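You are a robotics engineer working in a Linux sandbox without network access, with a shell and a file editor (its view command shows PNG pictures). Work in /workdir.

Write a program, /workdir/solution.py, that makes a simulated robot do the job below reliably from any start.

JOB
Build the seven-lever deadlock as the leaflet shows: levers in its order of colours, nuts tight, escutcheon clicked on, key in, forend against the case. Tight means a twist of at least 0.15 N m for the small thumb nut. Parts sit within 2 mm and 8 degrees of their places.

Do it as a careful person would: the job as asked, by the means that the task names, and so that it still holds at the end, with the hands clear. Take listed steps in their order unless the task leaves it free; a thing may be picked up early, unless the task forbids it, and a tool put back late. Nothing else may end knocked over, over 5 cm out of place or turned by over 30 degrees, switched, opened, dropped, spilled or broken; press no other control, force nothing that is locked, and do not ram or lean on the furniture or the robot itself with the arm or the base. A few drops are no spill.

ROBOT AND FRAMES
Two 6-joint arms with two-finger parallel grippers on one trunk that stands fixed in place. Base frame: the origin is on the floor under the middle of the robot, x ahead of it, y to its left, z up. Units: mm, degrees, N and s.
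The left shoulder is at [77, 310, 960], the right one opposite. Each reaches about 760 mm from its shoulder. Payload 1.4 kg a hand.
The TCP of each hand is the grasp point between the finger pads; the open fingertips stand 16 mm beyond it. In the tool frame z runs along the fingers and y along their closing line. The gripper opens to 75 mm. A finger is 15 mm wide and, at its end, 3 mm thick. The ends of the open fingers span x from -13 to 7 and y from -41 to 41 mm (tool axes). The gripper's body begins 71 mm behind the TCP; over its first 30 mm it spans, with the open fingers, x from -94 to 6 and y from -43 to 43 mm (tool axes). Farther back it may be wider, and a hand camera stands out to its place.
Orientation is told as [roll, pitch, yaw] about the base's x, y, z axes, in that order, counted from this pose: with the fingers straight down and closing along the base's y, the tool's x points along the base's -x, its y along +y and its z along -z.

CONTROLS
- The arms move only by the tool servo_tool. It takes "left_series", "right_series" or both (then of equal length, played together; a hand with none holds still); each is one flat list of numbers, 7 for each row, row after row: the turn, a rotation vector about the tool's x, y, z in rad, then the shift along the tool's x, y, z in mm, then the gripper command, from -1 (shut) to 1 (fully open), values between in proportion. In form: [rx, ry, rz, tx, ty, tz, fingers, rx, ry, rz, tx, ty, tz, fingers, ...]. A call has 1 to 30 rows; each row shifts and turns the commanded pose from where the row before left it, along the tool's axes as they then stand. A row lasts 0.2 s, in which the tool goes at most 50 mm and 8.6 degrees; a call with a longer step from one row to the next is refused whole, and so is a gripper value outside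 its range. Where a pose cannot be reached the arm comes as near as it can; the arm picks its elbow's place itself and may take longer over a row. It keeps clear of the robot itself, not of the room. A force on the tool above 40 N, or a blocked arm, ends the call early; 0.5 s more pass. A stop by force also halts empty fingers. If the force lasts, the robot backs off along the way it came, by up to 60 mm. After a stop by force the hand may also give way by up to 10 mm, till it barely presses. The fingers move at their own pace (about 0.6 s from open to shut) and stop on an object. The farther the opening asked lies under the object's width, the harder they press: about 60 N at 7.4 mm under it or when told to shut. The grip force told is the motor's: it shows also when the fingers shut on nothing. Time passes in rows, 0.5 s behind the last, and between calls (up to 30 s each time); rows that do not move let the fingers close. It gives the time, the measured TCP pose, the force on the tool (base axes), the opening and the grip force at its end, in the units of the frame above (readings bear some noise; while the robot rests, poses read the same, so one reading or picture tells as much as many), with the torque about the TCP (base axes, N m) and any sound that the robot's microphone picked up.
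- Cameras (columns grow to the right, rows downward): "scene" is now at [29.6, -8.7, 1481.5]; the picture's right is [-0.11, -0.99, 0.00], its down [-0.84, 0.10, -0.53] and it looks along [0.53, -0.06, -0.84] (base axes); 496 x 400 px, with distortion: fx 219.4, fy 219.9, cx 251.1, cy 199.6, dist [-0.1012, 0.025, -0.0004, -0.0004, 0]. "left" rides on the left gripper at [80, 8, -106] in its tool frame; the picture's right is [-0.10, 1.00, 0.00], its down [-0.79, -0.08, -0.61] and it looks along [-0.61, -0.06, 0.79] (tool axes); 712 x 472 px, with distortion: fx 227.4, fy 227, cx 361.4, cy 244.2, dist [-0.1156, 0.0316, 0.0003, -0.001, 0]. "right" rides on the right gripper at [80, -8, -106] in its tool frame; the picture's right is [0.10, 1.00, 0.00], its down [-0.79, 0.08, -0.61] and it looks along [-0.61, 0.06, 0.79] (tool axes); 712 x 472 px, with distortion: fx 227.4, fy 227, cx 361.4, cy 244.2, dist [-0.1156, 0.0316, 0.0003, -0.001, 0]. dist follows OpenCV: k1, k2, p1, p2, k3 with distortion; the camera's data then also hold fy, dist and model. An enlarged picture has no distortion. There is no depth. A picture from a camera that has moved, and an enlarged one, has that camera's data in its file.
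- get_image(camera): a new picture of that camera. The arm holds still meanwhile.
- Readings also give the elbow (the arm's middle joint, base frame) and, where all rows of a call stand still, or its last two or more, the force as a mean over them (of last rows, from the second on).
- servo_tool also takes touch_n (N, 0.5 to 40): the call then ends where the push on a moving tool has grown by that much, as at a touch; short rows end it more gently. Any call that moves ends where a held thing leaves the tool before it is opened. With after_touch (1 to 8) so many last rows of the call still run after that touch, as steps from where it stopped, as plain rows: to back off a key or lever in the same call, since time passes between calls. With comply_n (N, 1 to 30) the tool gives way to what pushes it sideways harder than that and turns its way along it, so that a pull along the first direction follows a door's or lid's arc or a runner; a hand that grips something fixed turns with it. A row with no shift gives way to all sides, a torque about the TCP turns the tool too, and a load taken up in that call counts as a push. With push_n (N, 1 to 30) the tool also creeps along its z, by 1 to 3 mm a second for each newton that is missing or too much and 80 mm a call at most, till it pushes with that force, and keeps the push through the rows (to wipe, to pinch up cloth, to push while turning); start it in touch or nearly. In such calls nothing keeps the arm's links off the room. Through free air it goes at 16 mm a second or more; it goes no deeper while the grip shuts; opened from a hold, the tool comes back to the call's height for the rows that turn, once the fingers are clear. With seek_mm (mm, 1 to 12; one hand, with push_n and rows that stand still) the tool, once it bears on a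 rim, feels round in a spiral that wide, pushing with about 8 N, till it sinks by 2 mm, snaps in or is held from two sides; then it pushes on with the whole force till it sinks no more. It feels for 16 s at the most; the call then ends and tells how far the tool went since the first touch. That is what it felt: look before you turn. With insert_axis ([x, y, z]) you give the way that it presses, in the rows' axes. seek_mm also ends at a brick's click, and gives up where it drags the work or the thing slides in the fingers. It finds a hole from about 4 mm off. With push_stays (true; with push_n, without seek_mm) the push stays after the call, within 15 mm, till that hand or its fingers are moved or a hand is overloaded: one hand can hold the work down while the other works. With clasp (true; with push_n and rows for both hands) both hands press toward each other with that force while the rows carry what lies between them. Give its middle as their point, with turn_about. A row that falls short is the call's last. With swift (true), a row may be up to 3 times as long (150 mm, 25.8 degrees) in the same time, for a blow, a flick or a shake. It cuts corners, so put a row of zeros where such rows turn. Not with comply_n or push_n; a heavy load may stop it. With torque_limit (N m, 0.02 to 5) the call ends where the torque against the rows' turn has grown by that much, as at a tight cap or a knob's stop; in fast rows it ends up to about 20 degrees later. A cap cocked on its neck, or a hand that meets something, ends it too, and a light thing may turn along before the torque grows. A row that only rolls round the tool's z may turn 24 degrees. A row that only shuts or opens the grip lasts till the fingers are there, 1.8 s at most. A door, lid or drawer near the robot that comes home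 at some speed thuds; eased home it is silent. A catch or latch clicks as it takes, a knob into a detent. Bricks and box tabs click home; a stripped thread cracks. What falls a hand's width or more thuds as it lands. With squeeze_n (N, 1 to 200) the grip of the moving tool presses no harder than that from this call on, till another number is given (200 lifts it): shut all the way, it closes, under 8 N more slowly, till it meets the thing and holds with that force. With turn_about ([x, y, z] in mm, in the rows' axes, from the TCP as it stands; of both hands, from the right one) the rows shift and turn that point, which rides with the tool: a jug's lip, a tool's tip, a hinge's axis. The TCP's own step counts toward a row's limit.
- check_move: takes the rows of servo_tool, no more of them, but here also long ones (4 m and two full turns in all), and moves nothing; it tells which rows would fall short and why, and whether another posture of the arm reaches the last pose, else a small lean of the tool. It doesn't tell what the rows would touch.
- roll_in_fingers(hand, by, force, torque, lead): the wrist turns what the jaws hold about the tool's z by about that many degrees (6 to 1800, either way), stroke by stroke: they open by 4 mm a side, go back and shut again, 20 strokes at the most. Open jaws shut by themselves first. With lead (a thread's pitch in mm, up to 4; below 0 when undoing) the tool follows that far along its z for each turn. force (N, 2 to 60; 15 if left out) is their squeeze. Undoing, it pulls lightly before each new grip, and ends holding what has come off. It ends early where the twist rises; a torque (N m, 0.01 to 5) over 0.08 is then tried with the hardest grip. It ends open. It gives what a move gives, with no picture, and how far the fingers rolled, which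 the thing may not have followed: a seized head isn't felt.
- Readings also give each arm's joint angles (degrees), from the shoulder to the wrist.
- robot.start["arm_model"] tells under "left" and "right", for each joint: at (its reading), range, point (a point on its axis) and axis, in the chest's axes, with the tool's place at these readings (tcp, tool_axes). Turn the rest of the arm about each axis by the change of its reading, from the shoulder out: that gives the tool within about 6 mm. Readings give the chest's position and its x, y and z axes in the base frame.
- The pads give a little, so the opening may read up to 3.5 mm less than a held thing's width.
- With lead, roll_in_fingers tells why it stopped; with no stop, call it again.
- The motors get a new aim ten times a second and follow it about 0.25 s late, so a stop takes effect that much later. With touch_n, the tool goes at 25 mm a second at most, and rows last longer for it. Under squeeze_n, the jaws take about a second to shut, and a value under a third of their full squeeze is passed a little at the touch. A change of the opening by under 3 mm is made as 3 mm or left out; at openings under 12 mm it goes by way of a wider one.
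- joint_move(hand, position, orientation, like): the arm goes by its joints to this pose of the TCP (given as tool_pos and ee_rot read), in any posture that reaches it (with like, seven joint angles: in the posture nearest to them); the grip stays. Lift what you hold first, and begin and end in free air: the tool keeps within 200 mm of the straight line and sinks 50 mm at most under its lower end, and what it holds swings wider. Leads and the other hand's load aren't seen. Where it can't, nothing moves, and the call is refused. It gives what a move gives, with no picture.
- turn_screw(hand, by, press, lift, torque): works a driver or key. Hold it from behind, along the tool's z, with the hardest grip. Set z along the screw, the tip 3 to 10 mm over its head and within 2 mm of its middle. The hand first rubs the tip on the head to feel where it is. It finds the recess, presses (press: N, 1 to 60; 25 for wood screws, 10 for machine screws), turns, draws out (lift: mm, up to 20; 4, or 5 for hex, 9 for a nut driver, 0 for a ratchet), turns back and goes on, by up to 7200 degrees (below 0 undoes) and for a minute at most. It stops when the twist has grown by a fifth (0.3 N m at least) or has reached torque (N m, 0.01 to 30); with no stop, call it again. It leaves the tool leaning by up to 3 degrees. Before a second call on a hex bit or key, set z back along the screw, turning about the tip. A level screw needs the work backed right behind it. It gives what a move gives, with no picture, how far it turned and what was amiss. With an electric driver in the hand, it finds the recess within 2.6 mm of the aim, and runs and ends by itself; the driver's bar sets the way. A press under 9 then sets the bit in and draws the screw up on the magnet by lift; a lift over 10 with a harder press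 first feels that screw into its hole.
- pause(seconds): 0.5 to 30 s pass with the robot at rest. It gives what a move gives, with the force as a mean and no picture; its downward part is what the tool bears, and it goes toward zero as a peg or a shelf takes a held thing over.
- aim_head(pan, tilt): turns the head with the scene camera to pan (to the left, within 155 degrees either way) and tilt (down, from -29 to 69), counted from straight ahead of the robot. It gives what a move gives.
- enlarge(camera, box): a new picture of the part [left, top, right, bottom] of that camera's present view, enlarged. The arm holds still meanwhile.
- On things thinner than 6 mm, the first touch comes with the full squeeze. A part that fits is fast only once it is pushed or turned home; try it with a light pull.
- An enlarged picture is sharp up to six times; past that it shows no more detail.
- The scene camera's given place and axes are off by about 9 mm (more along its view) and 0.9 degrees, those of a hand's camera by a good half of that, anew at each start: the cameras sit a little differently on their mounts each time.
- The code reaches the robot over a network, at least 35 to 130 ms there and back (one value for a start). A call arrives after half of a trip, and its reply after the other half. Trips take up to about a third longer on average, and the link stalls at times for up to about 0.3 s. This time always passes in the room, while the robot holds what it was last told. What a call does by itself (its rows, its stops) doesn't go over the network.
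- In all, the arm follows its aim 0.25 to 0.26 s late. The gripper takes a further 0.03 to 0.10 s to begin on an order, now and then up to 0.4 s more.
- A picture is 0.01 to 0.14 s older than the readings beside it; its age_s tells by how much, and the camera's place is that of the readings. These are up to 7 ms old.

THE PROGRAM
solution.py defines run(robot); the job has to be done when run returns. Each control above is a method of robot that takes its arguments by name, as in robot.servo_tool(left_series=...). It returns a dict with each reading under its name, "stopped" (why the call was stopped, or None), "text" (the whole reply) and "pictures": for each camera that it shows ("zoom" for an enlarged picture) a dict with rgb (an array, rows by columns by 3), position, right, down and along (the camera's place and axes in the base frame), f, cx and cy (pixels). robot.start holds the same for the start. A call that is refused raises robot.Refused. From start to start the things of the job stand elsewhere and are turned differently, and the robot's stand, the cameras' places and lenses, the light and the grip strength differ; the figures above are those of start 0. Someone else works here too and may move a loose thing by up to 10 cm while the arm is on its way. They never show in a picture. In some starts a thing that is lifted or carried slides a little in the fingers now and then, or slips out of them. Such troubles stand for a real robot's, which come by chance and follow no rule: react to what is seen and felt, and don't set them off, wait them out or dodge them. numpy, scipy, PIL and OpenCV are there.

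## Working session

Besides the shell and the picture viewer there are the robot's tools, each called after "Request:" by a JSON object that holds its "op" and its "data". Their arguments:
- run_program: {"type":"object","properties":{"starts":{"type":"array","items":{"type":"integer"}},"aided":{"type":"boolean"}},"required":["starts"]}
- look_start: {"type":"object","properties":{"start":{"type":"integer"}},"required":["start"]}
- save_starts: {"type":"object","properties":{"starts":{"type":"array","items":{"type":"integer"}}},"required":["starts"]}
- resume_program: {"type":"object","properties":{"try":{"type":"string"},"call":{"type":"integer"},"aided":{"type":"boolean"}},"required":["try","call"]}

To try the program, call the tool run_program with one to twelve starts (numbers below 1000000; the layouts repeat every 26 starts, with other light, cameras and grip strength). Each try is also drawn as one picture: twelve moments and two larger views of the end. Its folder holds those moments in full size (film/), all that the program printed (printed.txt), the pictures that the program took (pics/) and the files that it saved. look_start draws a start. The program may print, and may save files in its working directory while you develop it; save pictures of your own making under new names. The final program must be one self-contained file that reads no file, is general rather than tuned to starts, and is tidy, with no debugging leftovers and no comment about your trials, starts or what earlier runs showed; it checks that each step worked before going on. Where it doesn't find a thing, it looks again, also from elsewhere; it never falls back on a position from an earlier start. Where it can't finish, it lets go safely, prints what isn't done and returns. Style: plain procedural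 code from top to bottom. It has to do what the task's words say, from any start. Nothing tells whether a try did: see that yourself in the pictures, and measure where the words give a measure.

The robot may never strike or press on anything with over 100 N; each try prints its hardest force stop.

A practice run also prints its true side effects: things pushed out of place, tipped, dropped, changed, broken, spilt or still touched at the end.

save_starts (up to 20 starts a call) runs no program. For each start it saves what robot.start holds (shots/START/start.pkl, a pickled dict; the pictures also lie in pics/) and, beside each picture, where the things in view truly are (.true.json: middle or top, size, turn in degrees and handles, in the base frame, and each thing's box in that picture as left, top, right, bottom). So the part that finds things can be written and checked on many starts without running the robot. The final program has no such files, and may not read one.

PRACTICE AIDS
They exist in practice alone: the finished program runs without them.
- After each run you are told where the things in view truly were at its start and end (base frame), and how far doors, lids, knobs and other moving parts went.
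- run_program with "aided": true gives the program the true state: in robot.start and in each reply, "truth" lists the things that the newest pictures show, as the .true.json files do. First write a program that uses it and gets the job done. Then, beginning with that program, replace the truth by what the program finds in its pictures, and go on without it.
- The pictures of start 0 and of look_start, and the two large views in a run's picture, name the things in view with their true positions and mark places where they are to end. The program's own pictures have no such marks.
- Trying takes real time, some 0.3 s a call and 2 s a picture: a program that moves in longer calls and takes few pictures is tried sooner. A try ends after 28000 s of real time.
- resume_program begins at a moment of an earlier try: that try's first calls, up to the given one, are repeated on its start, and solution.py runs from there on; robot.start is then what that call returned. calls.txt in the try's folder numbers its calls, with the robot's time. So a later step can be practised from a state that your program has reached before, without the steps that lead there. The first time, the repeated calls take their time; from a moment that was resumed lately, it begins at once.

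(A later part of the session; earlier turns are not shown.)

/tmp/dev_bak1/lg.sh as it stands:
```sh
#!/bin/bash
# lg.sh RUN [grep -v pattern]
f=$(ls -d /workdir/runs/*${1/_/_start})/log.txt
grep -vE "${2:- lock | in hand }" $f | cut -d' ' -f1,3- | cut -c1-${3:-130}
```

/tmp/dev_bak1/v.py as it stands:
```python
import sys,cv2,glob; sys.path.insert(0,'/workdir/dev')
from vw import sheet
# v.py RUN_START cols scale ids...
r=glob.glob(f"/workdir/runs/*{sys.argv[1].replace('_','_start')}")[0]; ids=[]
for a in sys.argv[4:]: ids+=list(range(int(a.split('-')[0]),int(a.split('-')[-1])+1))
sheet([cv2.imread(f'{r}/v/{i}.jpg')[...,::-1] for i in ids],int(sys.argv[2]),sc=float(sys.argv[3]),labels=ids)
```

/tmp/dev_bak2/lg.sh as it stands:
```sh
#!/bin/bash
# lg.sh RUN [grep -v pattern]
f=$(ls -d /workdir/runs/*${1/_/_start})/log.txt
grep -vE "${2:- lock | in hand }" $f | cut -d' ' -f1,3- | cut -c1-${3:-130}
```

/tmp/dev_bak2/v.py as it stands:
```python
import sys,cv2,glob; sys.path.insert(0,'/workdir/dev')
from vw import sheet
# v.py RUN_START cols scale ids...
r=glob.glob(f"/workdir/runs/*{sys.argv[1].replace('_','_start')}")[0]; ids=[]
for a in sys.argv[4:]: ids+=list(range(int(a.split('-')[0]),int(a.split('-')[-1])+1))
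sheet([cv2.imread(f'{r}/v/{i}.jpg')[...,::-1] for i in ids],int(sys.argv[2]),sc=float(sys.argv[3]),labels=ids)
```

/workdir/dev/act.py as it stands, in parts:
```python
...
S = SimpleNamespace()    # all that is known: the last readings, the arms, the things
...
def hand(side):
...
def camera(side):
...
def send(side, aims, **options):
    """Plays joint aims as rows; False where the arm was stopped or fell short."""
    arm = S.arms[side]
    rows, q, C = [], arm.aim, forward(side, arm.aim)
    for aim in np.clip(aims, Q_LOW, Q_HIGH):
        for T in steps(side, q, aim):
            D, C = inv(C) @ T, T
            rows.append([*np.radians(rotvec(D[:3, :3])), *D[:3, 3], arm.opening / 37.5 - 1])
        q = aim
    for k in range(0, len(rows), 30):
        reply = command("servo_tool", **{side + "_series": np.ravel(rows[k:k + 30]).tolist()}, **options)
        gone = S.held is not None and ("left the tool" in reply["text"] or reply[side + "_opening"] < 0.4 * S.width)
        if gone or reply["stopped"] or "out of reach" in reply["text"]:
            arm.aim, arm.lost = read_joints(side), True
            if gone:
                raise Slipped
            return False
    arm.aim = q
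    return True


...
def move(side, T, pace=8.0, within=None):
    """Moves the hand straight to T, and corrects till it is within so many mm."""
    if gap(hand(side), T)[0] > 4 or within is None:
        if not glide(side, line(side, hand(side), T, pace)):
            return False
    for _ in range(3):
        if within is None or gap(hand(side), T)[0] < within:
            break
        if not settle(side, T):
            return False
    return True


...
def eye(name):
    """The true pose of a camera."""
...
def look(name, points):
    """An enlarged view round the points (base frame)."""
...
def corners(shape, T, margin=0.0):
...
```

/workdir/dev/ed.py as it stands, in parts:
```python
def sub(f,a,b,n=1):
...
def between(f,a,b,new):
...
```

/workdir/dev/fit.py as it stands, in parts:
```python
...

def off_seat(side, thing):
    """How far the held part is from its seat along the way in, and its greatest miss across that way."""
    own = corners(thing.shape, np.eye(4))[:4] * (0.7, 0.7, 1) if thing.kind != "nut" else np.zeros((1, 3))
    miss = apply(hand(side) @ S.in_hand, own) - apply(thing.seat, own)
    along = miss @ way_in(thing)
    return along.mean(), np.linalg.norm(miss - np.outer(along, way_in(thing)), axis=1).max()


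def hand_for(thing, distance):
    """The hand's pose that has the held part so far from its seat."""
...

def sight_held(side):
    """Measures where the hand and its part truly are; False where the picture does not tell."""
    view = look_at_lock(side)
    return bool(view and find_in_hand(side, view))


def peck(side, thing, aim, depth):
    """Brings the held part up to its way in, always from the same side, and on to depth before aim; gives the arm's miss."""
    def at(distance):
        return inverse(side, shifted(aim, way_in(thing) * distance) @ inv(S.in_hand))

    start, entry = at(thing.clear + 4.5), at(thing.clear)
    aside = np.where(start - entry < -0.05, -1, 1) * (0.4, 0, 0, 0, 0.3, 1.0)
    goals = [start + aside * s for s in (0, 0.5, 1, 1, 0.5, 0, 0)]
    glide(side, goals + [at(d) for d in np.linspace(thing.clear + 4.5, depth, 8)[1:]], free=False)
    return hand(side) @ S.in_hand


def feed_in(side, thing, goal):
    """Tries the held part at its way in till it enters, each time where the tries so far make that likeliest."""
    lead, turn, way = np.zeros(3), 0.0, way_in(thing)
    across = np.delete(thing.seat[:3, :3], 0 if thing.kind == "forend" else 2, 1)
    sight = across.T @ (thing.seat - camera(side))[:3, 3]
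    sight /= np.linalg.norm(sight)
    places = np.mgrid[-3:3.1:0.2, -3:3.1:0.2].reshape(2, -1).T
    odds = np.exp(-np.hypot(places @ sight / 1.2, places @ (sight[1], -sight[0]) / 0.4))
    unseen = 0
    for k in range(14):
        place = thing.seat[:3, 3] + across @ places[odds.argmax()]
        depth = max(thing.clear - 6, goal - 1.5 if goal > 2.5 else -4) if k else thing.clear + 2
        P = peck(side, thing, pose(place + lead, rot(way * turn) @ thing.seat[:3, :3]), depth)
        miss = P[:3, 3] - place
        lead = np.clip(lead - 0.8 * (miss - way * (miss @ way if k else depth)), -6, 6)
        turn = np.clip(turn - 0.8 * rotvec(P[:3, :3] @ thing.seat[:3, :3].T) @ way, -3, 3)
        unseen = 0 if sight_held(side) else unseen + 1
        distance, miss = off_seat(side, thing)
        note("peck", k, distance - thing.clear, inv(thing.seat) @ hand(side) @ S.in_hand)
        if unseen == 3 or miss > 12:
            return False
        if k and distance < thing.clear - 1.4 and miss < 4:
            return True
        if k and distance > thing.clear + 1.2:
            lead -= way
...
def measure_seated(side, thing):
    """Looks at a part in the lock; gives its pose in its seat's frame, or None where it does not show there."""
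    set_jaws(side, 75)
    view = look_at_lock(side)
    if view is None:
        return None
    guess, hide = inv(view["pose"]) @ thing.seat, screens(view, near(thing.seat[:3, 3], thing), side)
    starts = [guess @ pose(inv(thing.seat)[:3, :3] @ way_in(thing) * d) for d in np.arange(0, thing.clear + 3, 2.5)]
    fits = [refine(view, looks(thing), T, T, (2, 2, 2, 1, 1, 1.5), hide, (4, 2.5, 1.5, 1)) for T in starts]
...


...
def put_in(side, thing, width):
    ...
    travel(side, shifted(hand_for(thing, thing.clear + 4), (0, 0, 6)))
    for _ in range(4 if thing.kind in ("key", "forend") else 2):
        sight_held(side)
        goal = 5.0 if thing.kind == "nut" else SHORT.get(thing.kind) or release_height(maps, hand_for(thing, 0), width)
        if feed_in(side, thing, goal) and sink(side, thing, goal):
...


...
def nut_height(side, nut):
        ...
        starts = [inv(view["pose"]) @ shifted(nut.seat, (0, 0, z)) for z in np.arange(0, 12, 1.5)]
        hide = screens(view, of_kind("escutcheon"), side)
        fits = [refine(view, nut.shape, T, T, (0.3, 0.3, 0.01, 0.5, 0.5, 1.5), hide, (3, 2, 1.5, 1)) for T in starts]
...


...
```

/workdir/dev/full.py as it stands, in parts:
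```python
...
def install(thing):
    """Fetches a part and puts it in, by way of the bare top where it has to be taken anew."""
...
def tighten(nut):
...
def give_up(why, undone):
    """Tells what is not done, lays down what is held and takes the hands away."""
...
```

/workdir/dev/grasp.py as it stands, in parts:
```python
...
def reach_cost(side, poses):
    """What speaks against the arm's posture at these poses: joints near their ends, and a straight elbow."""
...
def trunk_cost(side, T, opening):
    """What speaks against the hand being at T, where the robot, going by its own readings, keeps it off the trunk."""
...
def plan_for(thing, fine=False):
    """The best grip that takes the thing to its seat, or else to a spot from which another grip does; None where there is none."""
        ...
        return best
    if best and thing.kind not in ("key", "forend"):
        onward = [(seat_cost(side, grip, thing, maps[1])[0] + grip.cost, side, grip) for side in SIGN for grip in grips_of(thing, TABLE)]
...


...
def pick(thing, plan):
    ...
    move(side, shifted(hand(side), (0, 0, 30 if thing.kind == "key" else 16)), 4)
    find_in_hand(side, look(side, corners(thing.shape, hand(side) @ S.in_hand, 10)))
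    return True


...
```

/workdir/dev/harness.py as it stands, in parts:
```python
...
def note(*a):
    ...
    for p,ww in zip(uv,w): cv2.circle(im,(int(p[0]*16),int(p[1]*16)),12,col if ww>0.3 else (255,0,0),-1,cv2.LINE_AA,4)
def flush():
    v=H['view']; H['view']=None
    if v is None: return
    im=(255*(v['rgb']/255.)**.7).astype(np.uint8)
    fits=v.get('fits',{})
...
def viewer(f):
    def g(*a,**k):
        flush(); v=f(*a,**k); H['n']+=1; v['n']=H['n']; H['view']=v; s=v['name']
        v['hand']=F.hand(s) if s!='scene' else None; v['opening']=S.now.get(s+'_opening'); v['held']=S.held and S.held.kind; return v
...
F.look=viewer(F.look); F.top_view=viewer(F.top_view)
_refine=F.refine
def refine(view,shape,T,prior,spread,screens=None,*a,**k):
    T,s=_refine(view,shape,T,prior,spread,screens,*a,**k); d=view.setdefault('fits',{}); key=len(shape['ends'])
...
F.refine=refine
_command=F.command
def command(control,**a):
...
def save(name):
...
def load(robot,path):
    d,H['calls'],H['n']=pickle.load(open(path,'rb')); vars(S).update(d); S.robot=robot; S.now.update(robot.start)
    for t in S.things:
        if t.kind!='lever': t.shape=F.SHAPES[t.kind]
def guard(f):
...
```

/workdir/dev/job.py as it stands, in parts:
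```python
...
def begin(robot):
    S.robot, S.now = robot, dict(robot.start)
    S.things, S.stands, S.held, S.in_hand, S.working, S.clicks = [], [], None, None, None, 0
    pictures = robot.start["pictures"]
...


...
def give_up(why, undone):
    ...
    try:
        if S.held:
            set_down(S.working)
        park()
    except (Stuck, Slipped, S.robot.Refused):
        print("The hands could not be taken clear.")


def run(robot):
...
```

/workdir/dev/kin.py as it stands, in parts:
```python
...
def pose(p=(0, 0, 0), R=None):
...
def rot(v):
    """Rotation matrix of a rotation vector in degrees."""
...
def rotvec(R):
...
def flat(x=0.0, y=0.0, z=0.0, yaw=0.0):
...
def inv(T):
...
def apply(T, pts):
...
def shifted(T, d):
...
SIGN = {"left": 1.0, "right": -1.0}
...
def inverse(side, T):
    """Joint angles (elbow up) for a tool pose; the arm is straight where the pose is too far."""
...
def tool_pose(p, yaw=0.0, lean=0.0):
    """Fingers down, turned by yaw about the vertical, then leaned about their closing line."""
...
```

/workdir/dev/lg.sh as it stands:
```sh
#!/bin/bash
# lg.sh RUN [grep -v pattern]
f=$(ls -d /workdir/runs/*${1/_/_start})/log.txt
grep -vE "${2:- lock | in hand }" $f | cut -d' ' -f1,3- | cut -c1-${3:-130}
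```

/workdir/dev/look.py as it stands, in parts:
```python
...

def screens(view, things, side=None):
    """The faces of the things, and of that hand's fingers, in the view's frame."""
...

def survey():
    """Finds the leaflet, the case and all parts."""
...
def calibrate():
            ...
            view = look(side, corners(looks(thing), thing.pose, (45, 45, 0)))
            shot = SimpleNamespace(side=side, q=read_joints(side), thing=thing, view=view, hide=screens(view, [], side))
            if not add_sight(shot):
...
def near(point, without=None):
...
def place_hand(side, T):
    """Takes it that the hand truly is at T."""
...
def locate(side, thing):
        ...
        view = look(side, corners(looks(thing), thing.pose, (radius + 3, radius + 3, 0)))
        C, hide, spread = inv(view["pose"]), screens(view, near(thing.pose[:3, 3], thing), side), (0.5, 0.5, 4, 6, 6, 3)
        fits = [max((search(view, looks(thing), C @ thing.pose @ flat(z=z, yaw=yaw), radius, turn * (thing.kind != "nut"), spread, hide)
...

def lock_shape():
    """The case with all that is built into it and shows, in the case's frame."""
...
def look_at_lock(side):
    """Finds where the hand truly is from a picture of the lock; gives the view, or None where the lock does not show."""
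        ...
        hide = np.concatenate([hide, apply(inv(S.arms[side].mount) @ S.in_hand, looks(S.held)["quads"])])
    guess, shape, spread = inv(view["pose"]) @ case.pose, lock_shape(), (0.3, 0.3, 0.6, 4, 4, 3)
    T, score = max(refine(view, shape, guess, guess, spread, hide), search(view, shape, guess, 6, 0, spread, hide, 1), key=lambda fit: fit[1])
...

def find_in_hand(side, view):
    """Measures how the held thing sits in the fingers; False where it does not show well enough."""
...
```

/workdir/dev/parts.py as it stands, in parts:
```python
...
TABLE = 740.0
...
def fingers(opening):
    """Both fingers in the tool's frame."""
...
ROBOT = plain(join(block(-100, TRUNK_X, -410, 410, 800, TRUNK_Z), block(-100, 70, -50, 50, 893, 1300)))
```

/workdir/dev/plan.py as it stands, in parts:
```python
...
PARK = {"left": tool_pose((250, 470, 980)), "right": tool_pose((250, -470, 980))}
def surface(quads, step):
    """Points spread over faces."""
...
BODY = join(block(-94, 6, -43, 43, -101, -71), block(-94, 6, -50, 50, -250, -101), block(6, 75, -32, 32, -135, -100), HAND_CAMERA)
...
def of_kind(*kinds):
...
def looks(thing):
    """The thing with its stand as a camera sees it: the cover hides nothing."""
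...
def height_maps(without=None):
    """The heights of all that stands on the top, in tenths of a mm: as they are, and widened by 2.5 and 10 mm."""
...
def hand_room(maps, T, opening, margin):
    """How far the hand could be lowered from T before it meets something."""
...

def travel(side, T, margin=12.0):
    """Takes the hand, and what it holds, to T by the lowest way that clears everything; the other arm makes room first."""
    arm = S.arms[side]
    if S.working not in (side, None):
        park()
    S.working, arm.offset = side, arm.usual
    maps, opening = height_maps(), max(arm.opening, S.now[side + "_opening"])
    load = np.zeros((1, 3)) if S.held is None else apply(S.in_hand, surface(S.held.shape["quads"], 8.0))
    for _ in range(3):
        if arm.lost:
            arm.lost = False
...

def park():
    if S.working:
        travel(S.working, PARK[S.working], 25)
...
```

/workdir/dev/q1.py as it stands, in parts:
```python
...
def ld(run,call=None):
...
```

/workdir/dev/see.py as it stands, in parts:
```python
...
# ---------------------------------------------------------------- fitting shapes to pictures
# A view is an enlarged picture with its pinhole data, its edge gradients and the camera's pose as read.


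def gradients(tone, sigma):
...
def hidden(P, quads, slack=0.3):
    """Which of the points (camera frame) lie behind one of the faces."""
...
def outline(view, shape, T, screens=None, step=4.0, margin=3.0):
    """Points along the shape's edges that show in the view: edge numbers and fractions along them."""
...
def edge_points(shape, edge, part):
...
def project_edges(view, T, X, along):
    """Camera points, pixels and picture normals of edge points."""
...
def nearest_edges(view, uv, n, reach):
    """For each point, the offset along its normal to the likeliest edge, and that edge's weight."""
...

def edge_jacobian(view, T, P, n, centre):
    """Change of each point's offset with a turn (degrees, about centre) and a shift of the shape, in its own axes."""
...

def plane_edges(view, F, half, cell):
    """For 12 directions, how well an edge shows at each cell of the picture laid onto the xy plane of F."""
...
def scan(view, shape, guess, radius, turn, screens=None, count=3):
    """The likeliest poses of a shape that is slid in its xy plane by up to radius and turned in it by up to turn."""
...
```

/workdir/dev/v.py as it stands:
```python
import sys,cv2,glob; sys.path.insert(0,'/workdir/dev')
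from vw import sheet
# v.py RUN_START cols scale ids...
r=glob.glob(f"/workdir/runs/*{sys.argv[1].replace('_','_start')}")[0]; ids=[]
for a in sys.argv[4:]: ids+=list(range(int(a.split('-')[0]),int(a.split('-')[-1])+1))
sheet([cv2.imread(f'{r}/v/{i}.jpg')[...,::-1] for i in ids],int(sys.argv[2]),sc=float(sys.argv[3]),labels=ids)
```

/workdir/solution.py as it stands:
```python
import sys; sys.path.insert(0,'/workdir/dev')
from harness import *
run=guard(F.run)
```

```bash
cd /workdir/dev; sed -n 1,19p parts.py; sed -n 74,99p parts.py; cat q1.py; cat build.py; head -c 600 ../runs/032_start5/printed.txt; ls ../runs/032_start5/*.pkl
```

```text
from shape import *

# ---------------------------------------------------------------- the kit
# Each part's frame lies under its middle, with the axes that it has in the lock.
# The lock's frame lies on the table under the case: x runs toward the bolt, y toward the levers.
TABLE = 740.0
FLOOR, RIM, LEVER, TAIL, COVER = 25.0, 48.0, 2.62, 3.5, 4.0
PIVOT, POCKET, STUDS = (-32.0, 10.0), (-4.0, -15.0), ((-39.0, -17.0), (36.0, -16.0))
PIVOT_TOP, STUD_TOP = 51.4, 63.1
SHEET = rect(-210, 210, 0, 297)
PANEL_X, PANEL_Y, PANEL_W, PANEL_H = -200.7, 8.6, 66.9, 86.0
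BELLIES = ((1.2, 6.5), (2.1, 7.5), (2.9, 9.0), (3.6, 10.3), (4.3, 11.0))


def upright(shape):
    """Stands a shape that was drawn lying down on edge: its x, y and z become y, z and x."""
    return placed(shape, pose(R=[[0, 0, 1], [1, 0, 0], [0, 1, 0]]))



def finger_shape():
    levels = ((-48, -66, 6.5, 1.5, 23), (-32, -46, 6.5, 1.0, 16.2), (-10.6, -27.8, 6.5, 0.2, 7.2), (7, -12.9, 6.5, 0, 3.85),
              (15.16, -5.6, 6.16, 0, 2.5), (16, -3.05, 5, 0.64, 2.3))
    return loft([(z, rect(back, front, inner, outer)) for z, back, front, inner, outer in levels], foot=False)


def fingers(opening):
    """Both fingers in the tool's frame."""
    one = placed(SHAPES["finger"], flat(y=opening / 2))
    other = placed(one, np.diag([1.0, -1, 1, 1]))
    return {**join(one, {**other, "quads": other["quads"][:, ::-1]}), "crease": -2}


SHAPES = {
    "case": case_shape(),
    "leaflet": leaflet_shape(),
    "guide": solid(rect(-8.11, 8.11, -9.12, 9.12, 2), 0, 22.5, [keyhole(3.52, 6.56, 3.3, -7)]),
    "slide": slide_shape(),
    "lever": lever_shape(2),
    "cover": cover_shape(),
    "nut": join(loft([(2.75, circle(0, 0, 20.3, 48)), (11, circle(0, 0, 19.95, 48))], [circle(0, 0, 5.4)]), solid(circle(0, 0, 12), 0, 2.75)),
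    "escutcheon": join(solid(rect(-10.8, 10.8, -13.3, 13.3, 6.7), 4, 12, [keyhole(3.4, 6.55, 3.3, -7.2)]), block(-7, 7, -9, 9, 0, 4)),
    "key": key_shape(),
    "forend": forend_shape(),
    "finger": finger_shape(),
import pickle,sys,numpy as np,full as F,glob
from full import S,SimpleNamespace as NS
np.set_printoptions(precision=1,suppress=True,linewidth=200)
F.note=lambda *a:None
def ld(run,call=None):
    d=glob.glob(f'/workdir/runs/*{run.replace("_","_start")}')[0]
    cs=sorted(int(p.split('_')[-1][:-4]) for p in glob.glob(d+'/cp_*.pkl')); c=max(x for x in cs if call is None or x<=call)
    vars(S).update(pickle.load(open(f'{d}/cp_{c}.pkl','rb'))[0]); return d
def vw(d,n): return pickle.load(open(f'{d}/v/{n}.pkl','rb'))
if __name__=='__main__':
    d=ld('28_11',300); v=vw(d,79); T=v['pose']@F.inv(S.arms['left'].mount)
    t=[t for t in S.order if not t.built][0]; maps=F.height_maps(t)
    print(F.inv(F.of_kind('case')[0].pose)@T)
    print([(s,round(F.hand_room(maps,F.shifted(T,(0,0,-0.5)),23.5+s,'tight'),2)) for s in (0,3,4.5,6.5,9.5,13.5)])
    for run in ('28_10','28_2'):
        ld(run); t=[t for t in S.order if not t.built][0]; print(run,t.kind,t.pose[:3,3],F.yaw_of(t.pose),{s:a.usual for s,a in S.arms.items()})
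        maps=(F.height_maps(),F.height_maps(t)); rows=[]
        for side in F.SIGN:
            for g in F.grips_of(t):
                T=t.pose@g.pose; q=np.array([F.inverse(side,P) for P in (T,F.shifted(T,(0,0,F.HOVER)))])
                jr=min(F.joint_room(q),F.joint_room(q-S.arms[side].usual))
                op=g.width+9; room=min(F.hand_room(maps[0],T,op,'near'),F.hand_room(maps[1],T,g.width,'tight'))
                rows.append((min(jr-4,room,0 if F.clear_of_trunk(side,T,op) else -5),side,F.rotvec(g.pose[:3,:3]),g.pose[:3,3],F.tilt_of(T@F.pose(R=F.FINGERS_DOWN)),jr,room,F.clear_of_trunk(side,T,op),F.seat_cost(side,g,t,maps[1])[0],q[0]))
        for r in sorted(rows,key=lambda r:-r[0])[:7]: print('  ',*[f'{a:.1f}' if isinstance(a,float) else a for a in r])
import re
head='''"""Builds the seven-lever deadlock as its leaflet shows.

Things are found by fitting their shapes to the edges in the cameras' pictures. The arms' errors are learnt
from pictures of the case, and each part is lined up with its place by the camera of the hand that holds it.
"""
from types import SimpleNamespace

import cv2
import numpy as np
from scipy.optimize import least_squares, linear_sum_assignment
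from scipy.spatial.transform import Rotation
'''
import os
out=head
for m in ('kin','shape','parts','see','act','plan','look','grasp','fit','job'):
    if os.path.exists(f'/workdir/dev/{m}.py'):
        s=open(f'/workdir/dev/{m}.py').read(); out+='\n\n'+s[s.index('# ------'):].rstrip()+'\n'
open('/workdir/dev/full.py','w').write(out); print(out.count('\n'),'lines')
Stopped: the forend does not go in. Not done: forend.
../runs/032_start5/cp_114.pkl
../runs/032_start5/cp_135.pkl
../runs/032_start5/cp_172.pkl
../runs/032_start5/cp_208.pkl
../runs/032_start5/cp_231.pkl
../runs/032_start5/cp_251.pkl
../runs/032_start5/cp_273.pkl
../runs/032_start5/cp_291.pkl
../runs/032_start5/cp_316.pkl
../runs/032_start5/cp_336.pkl
../runs/032_start5/cp_433.pkl
../runs/032_start5/cp_455.pkl
../runs/032_start5/cp_54.pkl
../runs/032_start5/cp_565.pkl
../runs/032_start5/cp_604.pkl
../runs/032_start5/cp_631.pkl
../runs/032_start5/cp_77.pkl
```

```bash
cd /workdir/dev; mkdir -p bak32; cp kin.py shape.py parts.py see.py act.py plan.py look.py grasp.py fit.py job.py bak32/; cat > e.py <<'E'
from ed import *
between('see.py','def refine(view','def plane_edges','''def refine_in(sights, shape, T, prior, spread, reaches=REACHES):
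    """Moves the shape's pose T onto the edges in some sights, each a view, the way from T's frame to the view's, and its screens.

    spread: how far it may be from prior, as turns about and shifts along the shape's axes.
    Gives the pose and the share of its outline that was found.
    """
    centre = (shape["ends"].min((0, 1)) + shape["ends"].max((0, 1))) / 2
    stiff = 1 / np.asarray(spread, float) ** 2
    score = 0.0
    for k, reach in enumerate(reaches):
        if k % 2 == 0:
            edges = [(view, C, *edge_points(shape, *outline(view, shape, C @ T, screens))) for view, C, screens in sights]
        if sum(len(X) for _, _, X, _ in edges) < 20:
            return T, 0.0
        for _ in range(3):
            rows = [edge_rows(view, C @ T, X, along, centre, reach) for view, C, X, along in edges if len(X)]
            J, off, w = (np.concatenate(part) for part in zip(*rows))
            score = w.mean()
            w = w / (12 * reach ** 2)
            D = inv(T) @ prior
            pull = np.r_[rotvec(D[:3, :3]), apply(D, centre) - centre]
            d = np.linalg.solve(J.T @ (J * w[:, None]) + np.diag(stiff), J.T @ (w * off) + stiff * pull)
            R = rot(d[:3])
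            T = T @ pose(centre - R @ centre + d[3:], R)
    return T, score


def refine(view, shape, T, prior, spread, screens=None, reaches=REACHES):
    """The same for one view, with T in its frame."""
    return refine_in([(view, np.eye(4), screens)], shape, T, prior, spread, reaches)


''')
between('see.py','def edge_jacobian','def refine_in','''def edge_rows(view, T, X, along, centre, reach):
    """For each edge point: how its offset changes with a turn (degrees, about centre) and a shift of the shape, the offset and its weight."""
    P, uv, n = project_edges(view, T, X, along)
    g = np.c_[n, -np.einsum("ij,ij->i", n, P[:, :2] / P[:, 2:])] * view["f"] / P[:, 2:] @ T[:3, :3]
    return np.c_[np.radians(np.cross(X - centre, g)), g], *nearest_edges(view, uv, n, reach)


''')
sub('see.py','''and the camera's pose as read.
''','''and the camera's pose as read.
REACHES = (6, 4, 2.5, 1.5, 1)    # pixels within which edges are sought, round by round
''')
sub('act.py','reply[side + "_opening"] < 0.4','reply[S.working + "_opening"] < 0.4')
between('plan.py','def travel(side','    for _ in range(3):','''def go_over(side, T, margin):
    """Takes the hand, and what it holds, to T by the lowest way that clears everything on the top."""
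    arm = S.arms[side]
    arm.offset = arm.usual
    maps, opening = height_maps(), max(arm.opening, S.now[side + "_opening"])
    load = apply(S.in_hand, surface(S.held.shape["quads"], 8.0)) if S.held and side == S.working else np.zeros((1, 3))
''')
sub('plan.py','''def park():
''','''def travel(side, T, margin=12.0):
    """Takes a hand to T to work there; the other one makes room first."""
    for other in {S.watching, S.working if S.working != side else None} - {None}:
        go_over(other, PARK[other], 25)
    S.working, S.watching = side, None
    go_over(side, T, margin)


def park():
''')
sub('job.py','''S.held, S.in_hand, S.working, S.clicks = [], [], None, None, None, 0''','''S.clicks = [], [], 0
    S.held = S.in_hand = S.working = S.watching = None''')
between('look.py','def screens(view','def survey','''def screens(view, things):
    """The faces of the things, of the robot, and of the hands that are out, in the view's frame."""
    quads = [ROBOT["quads"]] + [apply(t.pose, looks(t)["quads"]) for t in things]
    quads += [apply(hand(side), fingers(S.now[side + "_opening"])["quads"]) for side in (S.working, S.watching) if side]
    if view["name"] == S.watching:
        quads.append(apply(hand(S.working), BODY["quads"]))
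    return apply(inv(view["pose"]), np.concatenate(quads))


''')
sub('look.py','screens(view, [], side)','screens(view, [])')
sub('look.py','screens(view, near(thing.pose[:3, 3], thing), side)','screens(view, near(thing.pose[:3, 3], thing))')
sub('fit.py','screens(view, near(thing.seat[:3, 3], thing), side)','screens(view, near(thing.seat[:3, 3], thing))')
sub('fit.py','screens(view, of_kind("escutcheon"), side)','screens(view, of_kind("escutcheon"))')
between('look.py','''    if S.held:
        points = np.vstack''','    guess, shape, spread','''    if S.held:
        points = np.vstack([points, corners(S.held.shape, held_pose(), 6)])
    view = look(side, points)
    hide = screens(view, [t for t in near(case.pose[:3, 3]) if not t.built])
    if S.held:
        hide = np.concatenate([hide, apply(inv(view["pose"]) @ held_pose(), looks(S.held)["quads"])])
''')
sub('look.py','''def lock_shape():''','''def held_pose():
    return hand(S.working) @ S.in_hand


def lock_shape():''')
between('look.py','def find_in_hand',None,'''def find_in_hand(views):
    """Measures how the held part sits in the fingers, where it may have slid; False where it does not show well enough."""
    guess, shape, H = held_pose(), looks(S.held), hand(S.working)
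    sights = [(view, inv(view["pose"]), screens(view, near(H[:3, 3]))) for view in views]
    turns = S.held.kind != "nut"
    spread = (1.5, 1.5, 1.5 if turns else 0.01, 2, 2, 2)

    def best(starts):
        return max((refine_in(sights, shape, P, P, spread) for P in starts), key=lambda fit: fit[1], default=(guess, 0.0))

    def scanned(P, radius, turn, count):
        view, C, hide = sights[0]
        return [] if S.held.kind in ON_EDGE else [view["pose"] @ T for T in scan(view, shape, C @ P, radius, turn * turns, hide, count)]

    T, score = best([guess])
    slid = [shifted(guess, 4 * H[:3, :3] @ (np.cos(a), 0, np.sin(a))) for a in np.arange(8) * np.pi / 4]
    other = best(slid + scanned(guess, 4, 4, 2))
    T, score = other if other[1] > score + 0.03 else (T, score)
    if score < (0.3 if S.held.kind == "cover" else 0.5):
        tilted = [H @ pose((0, 0, 12 + z), rot((0, tilt, 0))) @ flat(z=-12) @ S.in_hand for tilt in range(-21, 22, 7) for z in (-3, 0, 3)]
        other = best([Q for P in tilted for Q in scanned(P, 7, 6, 1) or [P]])
        T, score = other if other[1] > score + 0.1 else (T, score)
    note("in hand", S.held, score, inv(guess) @ T)
    if score > 0.33:
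        S.in_hand = inv(H) @ T
    return score > 0.33
''')
sub('look.py','''KIT = {''','''ON_EDGE = ("key", "forend")    # parts that stand on edge, and show only that edge to the hand that holds them
KIT = {''')
sub('grasp.py','''    find_in_hand(side, look(side, corners(thing.shape, hand(side) @ S.in_hand, 10)))
''','''    if thing.kind not in ON_EDGE:
        find_in_hand([look(side, corners(thing.shape, held_pose(), 10))])
''')
sub('grasp.py','not in ("key", "forend")','not in ON_EDGE')
between('fit.py','def sight_held','def peck','''def post_watcher(side):
    """Takes the other hand to where its camera sees the held part from the side, well clear of the hand that holds it."""
    other, maps = "left" if side == "right" else "right", height_maps()
    spots = apply(held_pose(), surface(S.held.shape["quads"], 5.0))
    middle, options = spots.mean(0), []
    quads = screens({"name": other, "pose": np.eye(4)}, near(middle))
    for x in range(220, 601, 60):
        for place in ((x, middle[1] + SIGN[other] * y, TABLE + z) for y in (280, 340) for z in (140, 200, 260)):
            bearing = np.degrees(np.arctan2(middle[1] - place[1], middle[0] - x))
            for T in (tool_pose(place, bearing + aside, lean) for aside in (0, -25, 25) for lean in (-25, -5)):
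                C = T @ S.arms[other].mount
                _, down, depth = apply(inv(C), middle)
                cost = reach_cost(other, [T]) + trunk_cost(other, T, 75) if down < 0.2 * depth and abs(place[1]) < 520 else np.inf
                if cost < 2 and hand_room(maps, T, 75, "wide") > 40:
                    a, b = (P[:3, 3] - middle for P in (C, camera(side)))
                    shown = 1 - hidden(apply(inv(C), spots), apply(inv(C), quads)).mean()
                    options.append((shown * np.linalg.norm(np.cross(a, b)) / (a @ a), T))
                    break
    if options:
        note("watch", other, max(options, key=lambda option: option[0]))
        S.arms[other].opening, S.watching = 75.0, other
        go_over(other, max(options, key=lambda option: option[0])[1], 30)


def sight_held():
    """Measures where the hand and its part truly are; False where the pictures do not tell."""
    views = [look_at_lock(side) for side in (S.working, S.watching) if side]
    return bool(views[0] and find_in_hand([view for view in views if view]))


''')
sub('look.py','if view["name"] == S.watching:','if S.working not in (view["name"], None):')
sub('fit.py','sight_held(side) else','sight_held() else')
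sub('fit.py','''    odds = np.exp(-np.hypot(places @ sight / 1.2, places @ (sight[1], -sight[0]) / 0.4))
    unseen = 0
    for k in range(14):''','''    odds = np.exp(-np.hypot(places @ sight / (0.6 if S.watching else 1.2), places @ (sight[1], -sight[0]) / 0.4))
    unseen = 0
    for k in range(14 if S.watching else 7):''')
sub('fit.py','''    for _ in range(4 if thing.kind in ("key", "forend") else 2):
        sight_held(side)
''','''    for attempt in range(4 if thing.kind in ON_EDGE else 3):
        if not S.watching and (attempt or thing.kind in ("escutcheon", *ON_EDGE)):
            post_watcher(side)
        sight_held()
''')
sub('fit.py','thing.kind in ("key", "forend")','thing.kind in ON_EDGE')
s=open('fit.py').read().replace('hand(side) @ S.in_hand','held_pose()').replace('off_seat(side, thing)','off_seat(thing)'); open('fit.py','w').write(s)
between('harness.py','_refine=F.refine','_command=','''_refine=F.refine_in
def refine(sights,shape,T,*a,**k):
    T,s=_refine(sights,shape,T,*a,**k); key=len(shape['ends'])
    for view,C,screens in sights:
        d=view.setdefault('fits',{})
        if key not in d or s>d[key][3]: d[key]=(shape,C@T,screens,s)
    return T,s
F.refine_in=refine
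''')
sub('harness.py','''def flush():
    v=H['view']; H['view']=None
    if v is None: return
''','''PEND=[]
def flush(keep=0):
    while len(PEND)>keep: flush1(PEND.pop(0))
def flush1(v):
''')
sub('harness.py',"flush(); v=f(*a,**k); H['n']+=1; v['n']=H['n']; H['view']=v;","flush(1); v=f(*a,**k); H['n']+=1; v['n']=H['n']; PEND.append(v);")
sub('harness.py',"S.now.update(robot.start)\n","S.now.update(robot.start); vars(S).setdefault('watching',None)\n")
E
python3 e.py; python3 build.py; cat > t1.py <<'E'
from q1 import *
import time
for run,cs in (('32_5',(565,604,631)),('32_18',(640,700,722)),('32_34',(550,680,698))):
  for c in cs:
    ld(run,c); S.watching=None; t=[t for t in S.order if not t.built][0]; p=F.plan_for(t); side=p.side
    if p.spot is not None: print('stage'); continue
    S.held=t; S.in_hand=F.inv(p.grip.held); S.working=side; F.place_hand(side,F.hand_for(t,t.clear+4)); S.now[side+'_opening']=p.grip.width
    F.go_over=lambda s,T,m: print(run,t.kind,side,t.seat[:3,3],'->',T[:3,3],F.inverse(s,T),end=' '); t0=time.time(); F.post_watcher(side); print(round(time.time()-t0,1))
E
python3 t1.py
```

```text
1969 lines
32_5 escutcheon right [418.4 114.5 788. ] -> [460.  394.5 880. ] [-17.5  33.4  83.4  63.6  65.  -91.1] 0.3
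32_5 key right [421.9 114.7 765. ] -> [460.  394.7 940. ] [-17.6  31.5  72.6  76.   65.  -90.4] 0.2
32_5 forend right [435.6  59.2 758.5] -> [ 400.   318.1 1000. ] [ -7.7   9.1  89.8  70.3  67.3 -63.7] 0.7
32_18 escutcheon right [ 515.4 -104.7  788. ] -> [460.  175.4 880. ] [ 13.5  29.1  90.4  49.4  67.4 -63.1] 0.3
32_18 key right [ 518.9 -104.7  765. ] -> [460.  175.3 880. ] [ 13.2  35.   80.9  64.1  65.  -90. ] 0.2
32_18 forend right [ 530.  -160.8  758.5] -> [520.   98.3 880. ] [ 20.5  51.   53.6  65.5  66.9 -66.1] 0.8
32_34 escutcheon right [468.9  48.8 788. ] -> [520.  328.8 880. ] [ -7.3  43.3  67.   66.3  65.2 -82. ] 0.3
32_34 key right [472.4  48.8 765. ] -> [460.  328.8 940. ] [ -8.4  30.6  74.1  78.1  65.1 -96.6] 0.2
32_34 forend right [483.7  -7.3 758.5] -> [520.  251.7 940. ] [  2.4  39.7  59.7  71.8  66.5 -68.7] 0.8
```

```bash
cd /workdir/dev; cat >> harness.py <<'E'
def go_on(path,count=99):
    def run(robot):
        load(robot,path); to_do=[t for t in S.order if not t.built][:count]
        try:
            for t in to_do:
                F.install(t)
                if t.kind=='nut': save('nut'); F.tighten(t)
                save(t.kind)
            F.park()
        except F.Stuck as e: F.give_up(e,'rest')
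    return guard(run)
E
cat > res.sh <<'E'
#!/bin/bash
# res.sh RUN_START call [count]
d=$(ls -d /workdir/runs/*${1/_/_start}*|head -1)
printf "import sys; sys.path.insert(0,'/workdir/dev')\nfrom harness import *\nrun=go_on('$d/cp_$2.pkl',${3:-99})\n" > /workdir/solution.py
E
chmod +x res.sh; ./res.sh 32_5 565; cat ../solution.py; sed -n 565p ../runs/032_start5/calls.txt
```

```text
import sys; sys.path.insert(0,'/workdir/dev')
from harness import *
run=go_on('/workdir/runs/032_start5/cp_565.pkl',99)
565 1480.1 s servo_tool
```

Request:
{"op": "resume_program", "data": {"try": "032_start5", "call": 565, "aided": true}}

```text
start 5: the program ran to its end; ended at 1859 s after 116 calls; force stops 0; side effects: none; picture: runs/033_start5/film.png
truly, at the start (base frame, mm): deadlock slide middle [385.0, -352.0, 751.0], turned 12.0 degrees; key guide middle [311.0, 86.0, 751.0], turned 134.0 degrees; deadlock lever middle [318.0, 354.0, 759.0], turned 166.0 degrees; deadlock lever middle [500.0, 363.0, 759.0], turned 175.0 degrees; deadlock lever middle [350.0, 466.0, 759.0], turned 165.0 degrees; deadlock lever middle [496.0, 247.0, 759.0], turned 180.0 degrees; deadlock lever middle [301.0, 299.0, 759.0], turned 161.0 degrees; deadlock lever middle [334.0, 410.0, 759.0], turned 165.0 degrees; deadlock lever middle [498.0, 305.0, 759.0], turned 180.0 degrees; deadlock cover middle [343.0, -68.0, 760.0], turned -67.0 degrees; deadlock key middle [529.0, -42.0, 781.0], turned -58.0 degrees; deadlock forend middle [668.0, -199.0, 763.0], turned -80.0 degrees; small thumb nut middle [228.0, -173.0, 745.0], turned 20.0 degrees; small thumb nut middle [522.0, -254.0, 745.0], turned -120.0 degrees; keyhole escutcheon middle [401.0, -196.0, 746.0],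 turned -95.0 degrees; cover rest middle [343.0, -68.0, 749.0], turned -67.0 degrees
truly, at the end (base frame, mm): deadlock slide middle [445.0, 81.0, 776.0], turned -90.0 degrees; key guide middle [420.0, 99.0, 776.0], turned -90.0 degrees; deadlock lever middle [445.0, 104.0, 770.0], turned -90.0 degrees; deadlock lever middle [445.0, 104.0, 783.0], turned -90.0 degrees; deadlock lever middle [445.0, 104.0, 775.0], turned -90.0 degrees; deadlock lever middle [445.0, 104.0, 778.0], turned -90.0 degrees; deadlock lever middle [445.0, 104.0, 780.0], turned -90.0 degrees; deadlock lever middle [445.0, 104.0, 773.0], turned -90.0 degrees; deadlock lever middle [445.0, 104.0, 786.0], turned -90.0 degrees; deadlock cover middle [435.0, 95.0, 790.0], turned -90.0 degrees; deadlock key middle [423.0, 99.0, 800.0], turned -90.0 degrees; deadlock forend middle [435.0, 43.0, 774.0], turned -90.0 degrees; small thumb nut middle [419.0, 59.0, 798.0], turned -70.0 degrees; small thumb nut middle [418.0, 134.0, 798.0], turned -97.0 degrees; keyhole escutcheon middle [420.0, 99.0, 794.0], turned -89.0 degrees; long lever rest middle [326.0, 382.0, 749.0], turned -106.0 degrees
```

```bash
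cd /workdir/dev; ./lg.sh 33_5 'CHECK' 100
```

```text
565 v135 plan escutcheon right [-0.0 -3.7 23.2|-114.0 114.0 24.2] 1.12 1.13 39.60 None
568 v136 locate escutcheon (0.73 0.62) [-1.4 3.2 -4.6|-0.3 -0.0 6.9]
570 v136 at grip [-0.2 -0.6 -0.0|0.2 -0.1 -0.1]
571 v136 gripped 21.00 21.60
573 v137 in hand escutcheon 0.72 [0.2 3.1 1.2|-0.2 -0.4 0.1]
574 v137 watch left (0.18 [460.0 393.9 880.0|95.1 127.0 -21.1])
576 v138 lock 0.56 [-1.0 0.4 -0.2|-0.3 0.2 0.2]
577 v139 lock 0.43 [5.8 -1.0 -2.5|-0.2 -0.2 -0.1]
577 v139 in hand escutcheon 0.64 [-0.0 0.1 -0.2|0.9 0.1 -0.1]
579 v140 lock 0.56 [1.5 2.0 -0.1|-0.1 0.1 -0.1]
580 v141 lock 0.42 [-0.7 -0.0 0.3|-0.0 0.1 -0.1]
580 v141 in hand escutcheon 0.54 [-0.0 0.7 -0.4|0.4 -0.1 0.1]
580 v141 peck 0 0.25 [-1.6 -1.3 3.3|0.4 -0.4 0.5]
582 v142 lock 0.56 [0.0 -0.3 -0.6|-0.0 -0.0 0.0]
583 v143 lock 0.41 [-0.1 -0.0 -0.0|-0.0 0.1 0.0]
583 v143 in hand escutcheon 0.57 [0.0 -0.6 0.3|-0.1 0.1 -0.1]
583 v143 peck 1 0.38 [-0.2 -1.3 3.4|-0.0 0.1 -0.1]
585 v144 lock 0.55 [-0.1 0.3 0.2|0.0 -0.0 -0.0]
586 v145 lock 0.42 [0.1 -0.0 -0.2|-0.0 0.1 -0.0]
586 v145 in hand escutcheon 0.56 [0.1 -0.1 0.2|0.2 -0.1 0.0]
586 v145 peck 2 0.68 [0.5 -0.1 3.7|0.1 -0.3 0.2]
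588 v146 lock 0.55 [0.1 0.0 0.5|0.0 -0.0 0.0]
589 v147 lock 0.43 [-0.3 0.0 0.1|0.0 0.0 0.0]
589 v147 in hand escutcheon 0.61 [-0.0 -0.1 -0.0|-0.2 0.1 -0.0]
589 v147 peck 3 0.73 [-1.1 1.2 3.7|-0.1 -0.1 -0.1]
591 v148 lock 0.55 [-0.1 -0.4 -0.2|-0.1 -0.0 -0.0]
592 v149 lock 0.44 [-0.2 0.0 0.0|0.0 0.0 0.0]
592 v149 in hand escutcheon 0.63 [-0.0 0.0 0.0|0.2 0.1 0.0]
592 v149 peck 4 0.63 [-0.5 1.5 3.6|0.4 0.1 -0.2]
594 v150 lock 0.55 [-0.8 -0.1 0.7|0.1 0.1 0.0]
595 v151 lock 0.42 [0.3 -0.0 0.0|0.1 -0.1 -0.0]
595 v151 in hand escutcheon 0.55 [0.0 0.1 -0.1|-0.1 0.2 0.0]
595 v151 peck 5 0.48 [-0.0 -1.0 3.5|-0.1 0.2 0.0]
597 v152 lock 0.56 [0.6 0.4 -0.5|-0.0 -0.0 -0.0]
598 v153 lock 0.42 [-0.3 -0.0 0.1|-0.1 0.0 -0.0]
598 v153 in hand escutcheon 0.55 [-0.0 0.2 -0.1|-0.0 0.0 -0.0]
598 v153 peck 6 -1.97 [-0.1 0.0 1.0|-0.1 -0.1 0.2]
598 v153 before release 0 (1.03 0.10)
599 v153 let go -2.63 -0.02 12
603 v154 lock 0.59 [0.2 -0.6 0.8|0.0 0.0 0.0]
603 v154 seated escutcheon 0.76 0.76 [-0.1 0.2 0.9|0.6 0.1 0.5]
603 v154 push left [419.3 114.6 822.9|3.5 -180.0 -0.0]
607 v155 lock 0.55 [0.1 -0.8 0.2|0.3 -0.0 -0.1]
611 v155 ! servo_tool None heard: snap
611 v155 press [ -0.  -0. -30.] (-0.20 1.30 28.80) [-2.2  1.1 -7.2] 1
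616 v156 lock 0.53 [-0.1 0.4 0.8|0.1 0.0 -0.0]
616 v156 seated escutcheon 0.67 0.67 [-0.2 -0.2 -0.1|0.6 0.6 0.4]
616 v156 plan key right [-0.0 -4.8 68.3|-109.8 109.8 30.4] 2.45 0.84 21.70 None
619 v157 locate key (0.77 0.69) [-0.3 3.3 -2.0|-0.2 0.2 0.3]
621 v157 at grip [0.4 -0.1 0.2|0.0 0.2 0.2]
622 v157 gripped 4.20 3.70
624 v157 watch left (0.25 [460.0 394.2 940.0|94.0 127.7 -20.8])
626 v158 lock 0.60 [0.1 0.2 -0.3|-0.1 0.1 0.1]
627 v159 lock 0.48 [3.4 0.0 -2.1|-0.0 -0.2 -0.0]
627 v159 in hand key 0.60 [1.0 -1.7 3.5|-0.0 -0.5 0.1]
629 v160 lock 0.61 [0.6 1.1 0.2|-0.2 0.1 -0.2]
630 v161 lock 0.47 [0.3 0.1 0.0|-0.0 -0.1 0.0]
630 v161 in hand key 0.59 [0.0 -0.2 0.1|-0.1 0.0 0.2]
630 v161 peck 0 0.56 [-0.6 -2.2 35.6|-0.1 -0.3 0.6]
632 v162 lock 0.60 [1.1 1.2 -0.6|-0.0 -0.0 0.0]
633 v163 lock 0.47 [0.3 -0.0 -0.2|-0.0 -0.0 0.0]
633 v163 in hand key 0.59 [0.1 -0.3 0.3|0.2 -0.1 0.1]
633 v163 peck 1 1.68 [-1.1 -0.7 36.7|0.4 -0.4 0.3]
635 v164 lock 0.61 [-0.2 -0.8 0.0|-0.0 0.0 -0.0]
636 v165 lock 0.48 [0.0 -0.0 0.0|-0.0 -0.0 -0.0]
636 v165 in hand key 0.61 [-0.1 2.6 -1.8|-0.1 -0.1 0.1]
636 v165 peck 2 -0.15 [-1.1 4.5 34.8|0.4 0.1 0.1]
638 v166 lock 0.59 [-0.9 -0.4 0.1|0.1 -0.0 0.1]
639 v167 lock 0.47 [0.3 -0.2 -0.1|0.0 0.0 -0.0]
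639 v167 in hand key 0.56 [-0.5 0.0 0.0|-0.2 0.3 -0.2]
639 v167 peck 3 -6.63 [0.4 0.7 28.4|-0.1 0.3 -0.4]
640 v167 sink 0 28.37 17.86 0.61 (0.60 1.20 0.30)
641 v167 sink 0 17.86 8.47 0.57 (0.20 0.10 0.10)
642 v167 sink 0 8.47 -0.31 0.87 (0.50 0.50 2.50)
642 v167 before release 0 (-0.31 0.87)
643 v167 let go -14.11 -0.10 12
647 v168 lock 0.57 [-1.2 -1.1 0.7|-0.0 0.0 0.1]
647 v168 seated key 0.47 0.47 [0.1 0.2 -0.1|0.1 0.0 -0.2]
647 v168 plan forend right [-0.0 -40.8 40.3|-109.8 109.8 30.4] 4.63 0.13 22 None
650 v169 locate forend (0.79 0.79) [0.1 3.2 -2.6|-0.3 -0.1 0.3]
653 v169 at grip [0.2 0.3 0.7|-0.1 -0.1 -0.0]
654 v169 gripped 3.00 4
656 v169 watch left (0.25 [400.0 315.7 1000.0|76.8 137.3 -17.0])
658 v170 lock 0.49 [-0.6 0.1 -1.8|-0.4 0.1 0.1]
659 v171 lock 0.49 [1.1 1.1 -1.2|0.3 -0.1 -0.1]
659 v171 in hand forend 0.70 [0.3 0.9 -1.7|-0.3 -0.6 0.4]
661 v172 lock 0.48 [-0.2 -0.2 0.1|-0.1 -0.1 -0.0]
662 v173 lock 0.49 [0.4 0.2 -0.6|0.2 -0.0 -0.0]
662 v173 in hand forend 0.71 [0.1 -0.2 -0.0|-0.4 -0.2 0.0]
662 v173 peck 0 4.34 [21.3 0.9 0.3|-0.3 -0.3 -0.1]
664 v174 lock 0.49 [-0.1 -0.0 -0.0|-0.1 -0.0 -0.0]
665 v175 lock 0.49 [0.2 0.4 -0.1|0.2 -0.0 0.1]
665 v175 in hand forend 0.71 [0.0 -0.2 0.0|-0.3 0.1 -0.0]
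665 v175 peck 1 -6.78 [10.2 0.3 -0.6|-0.4 0.1 -0.1]
666 v175 sink 0 10.22 6.24 0.32 (-1.60 -1.80 0.20)
666 v175 before release 7.00 (6.24 0.32)
667 v175 let go -12.87 0.00 5
669 v175 push right [438.5 35.2 798.3|-81.8 -148.2 -8.6]
672 v176 lock 0.62 [0.3 0.5 -0.5|-0.0 0.9 0.1]
675 v176 press [-0.2  6.  -0. ] (1.20 -6.00 0.70) [ 0.   5.6 -0.1] 1
680 v177 lock 0.62 [-0.7 -0.9 0.1|-0.1 0.2 0.0]
680 v177 seated forend 0.75 0.75 [-0.1 -0.2 -0.1|-0.1 0.1 -0.1]
```

```bash
cd /workdir/dev; python3 v.py 33_5 3 0.9 144 145 171 162 163 165
```

```text
(no output)
```

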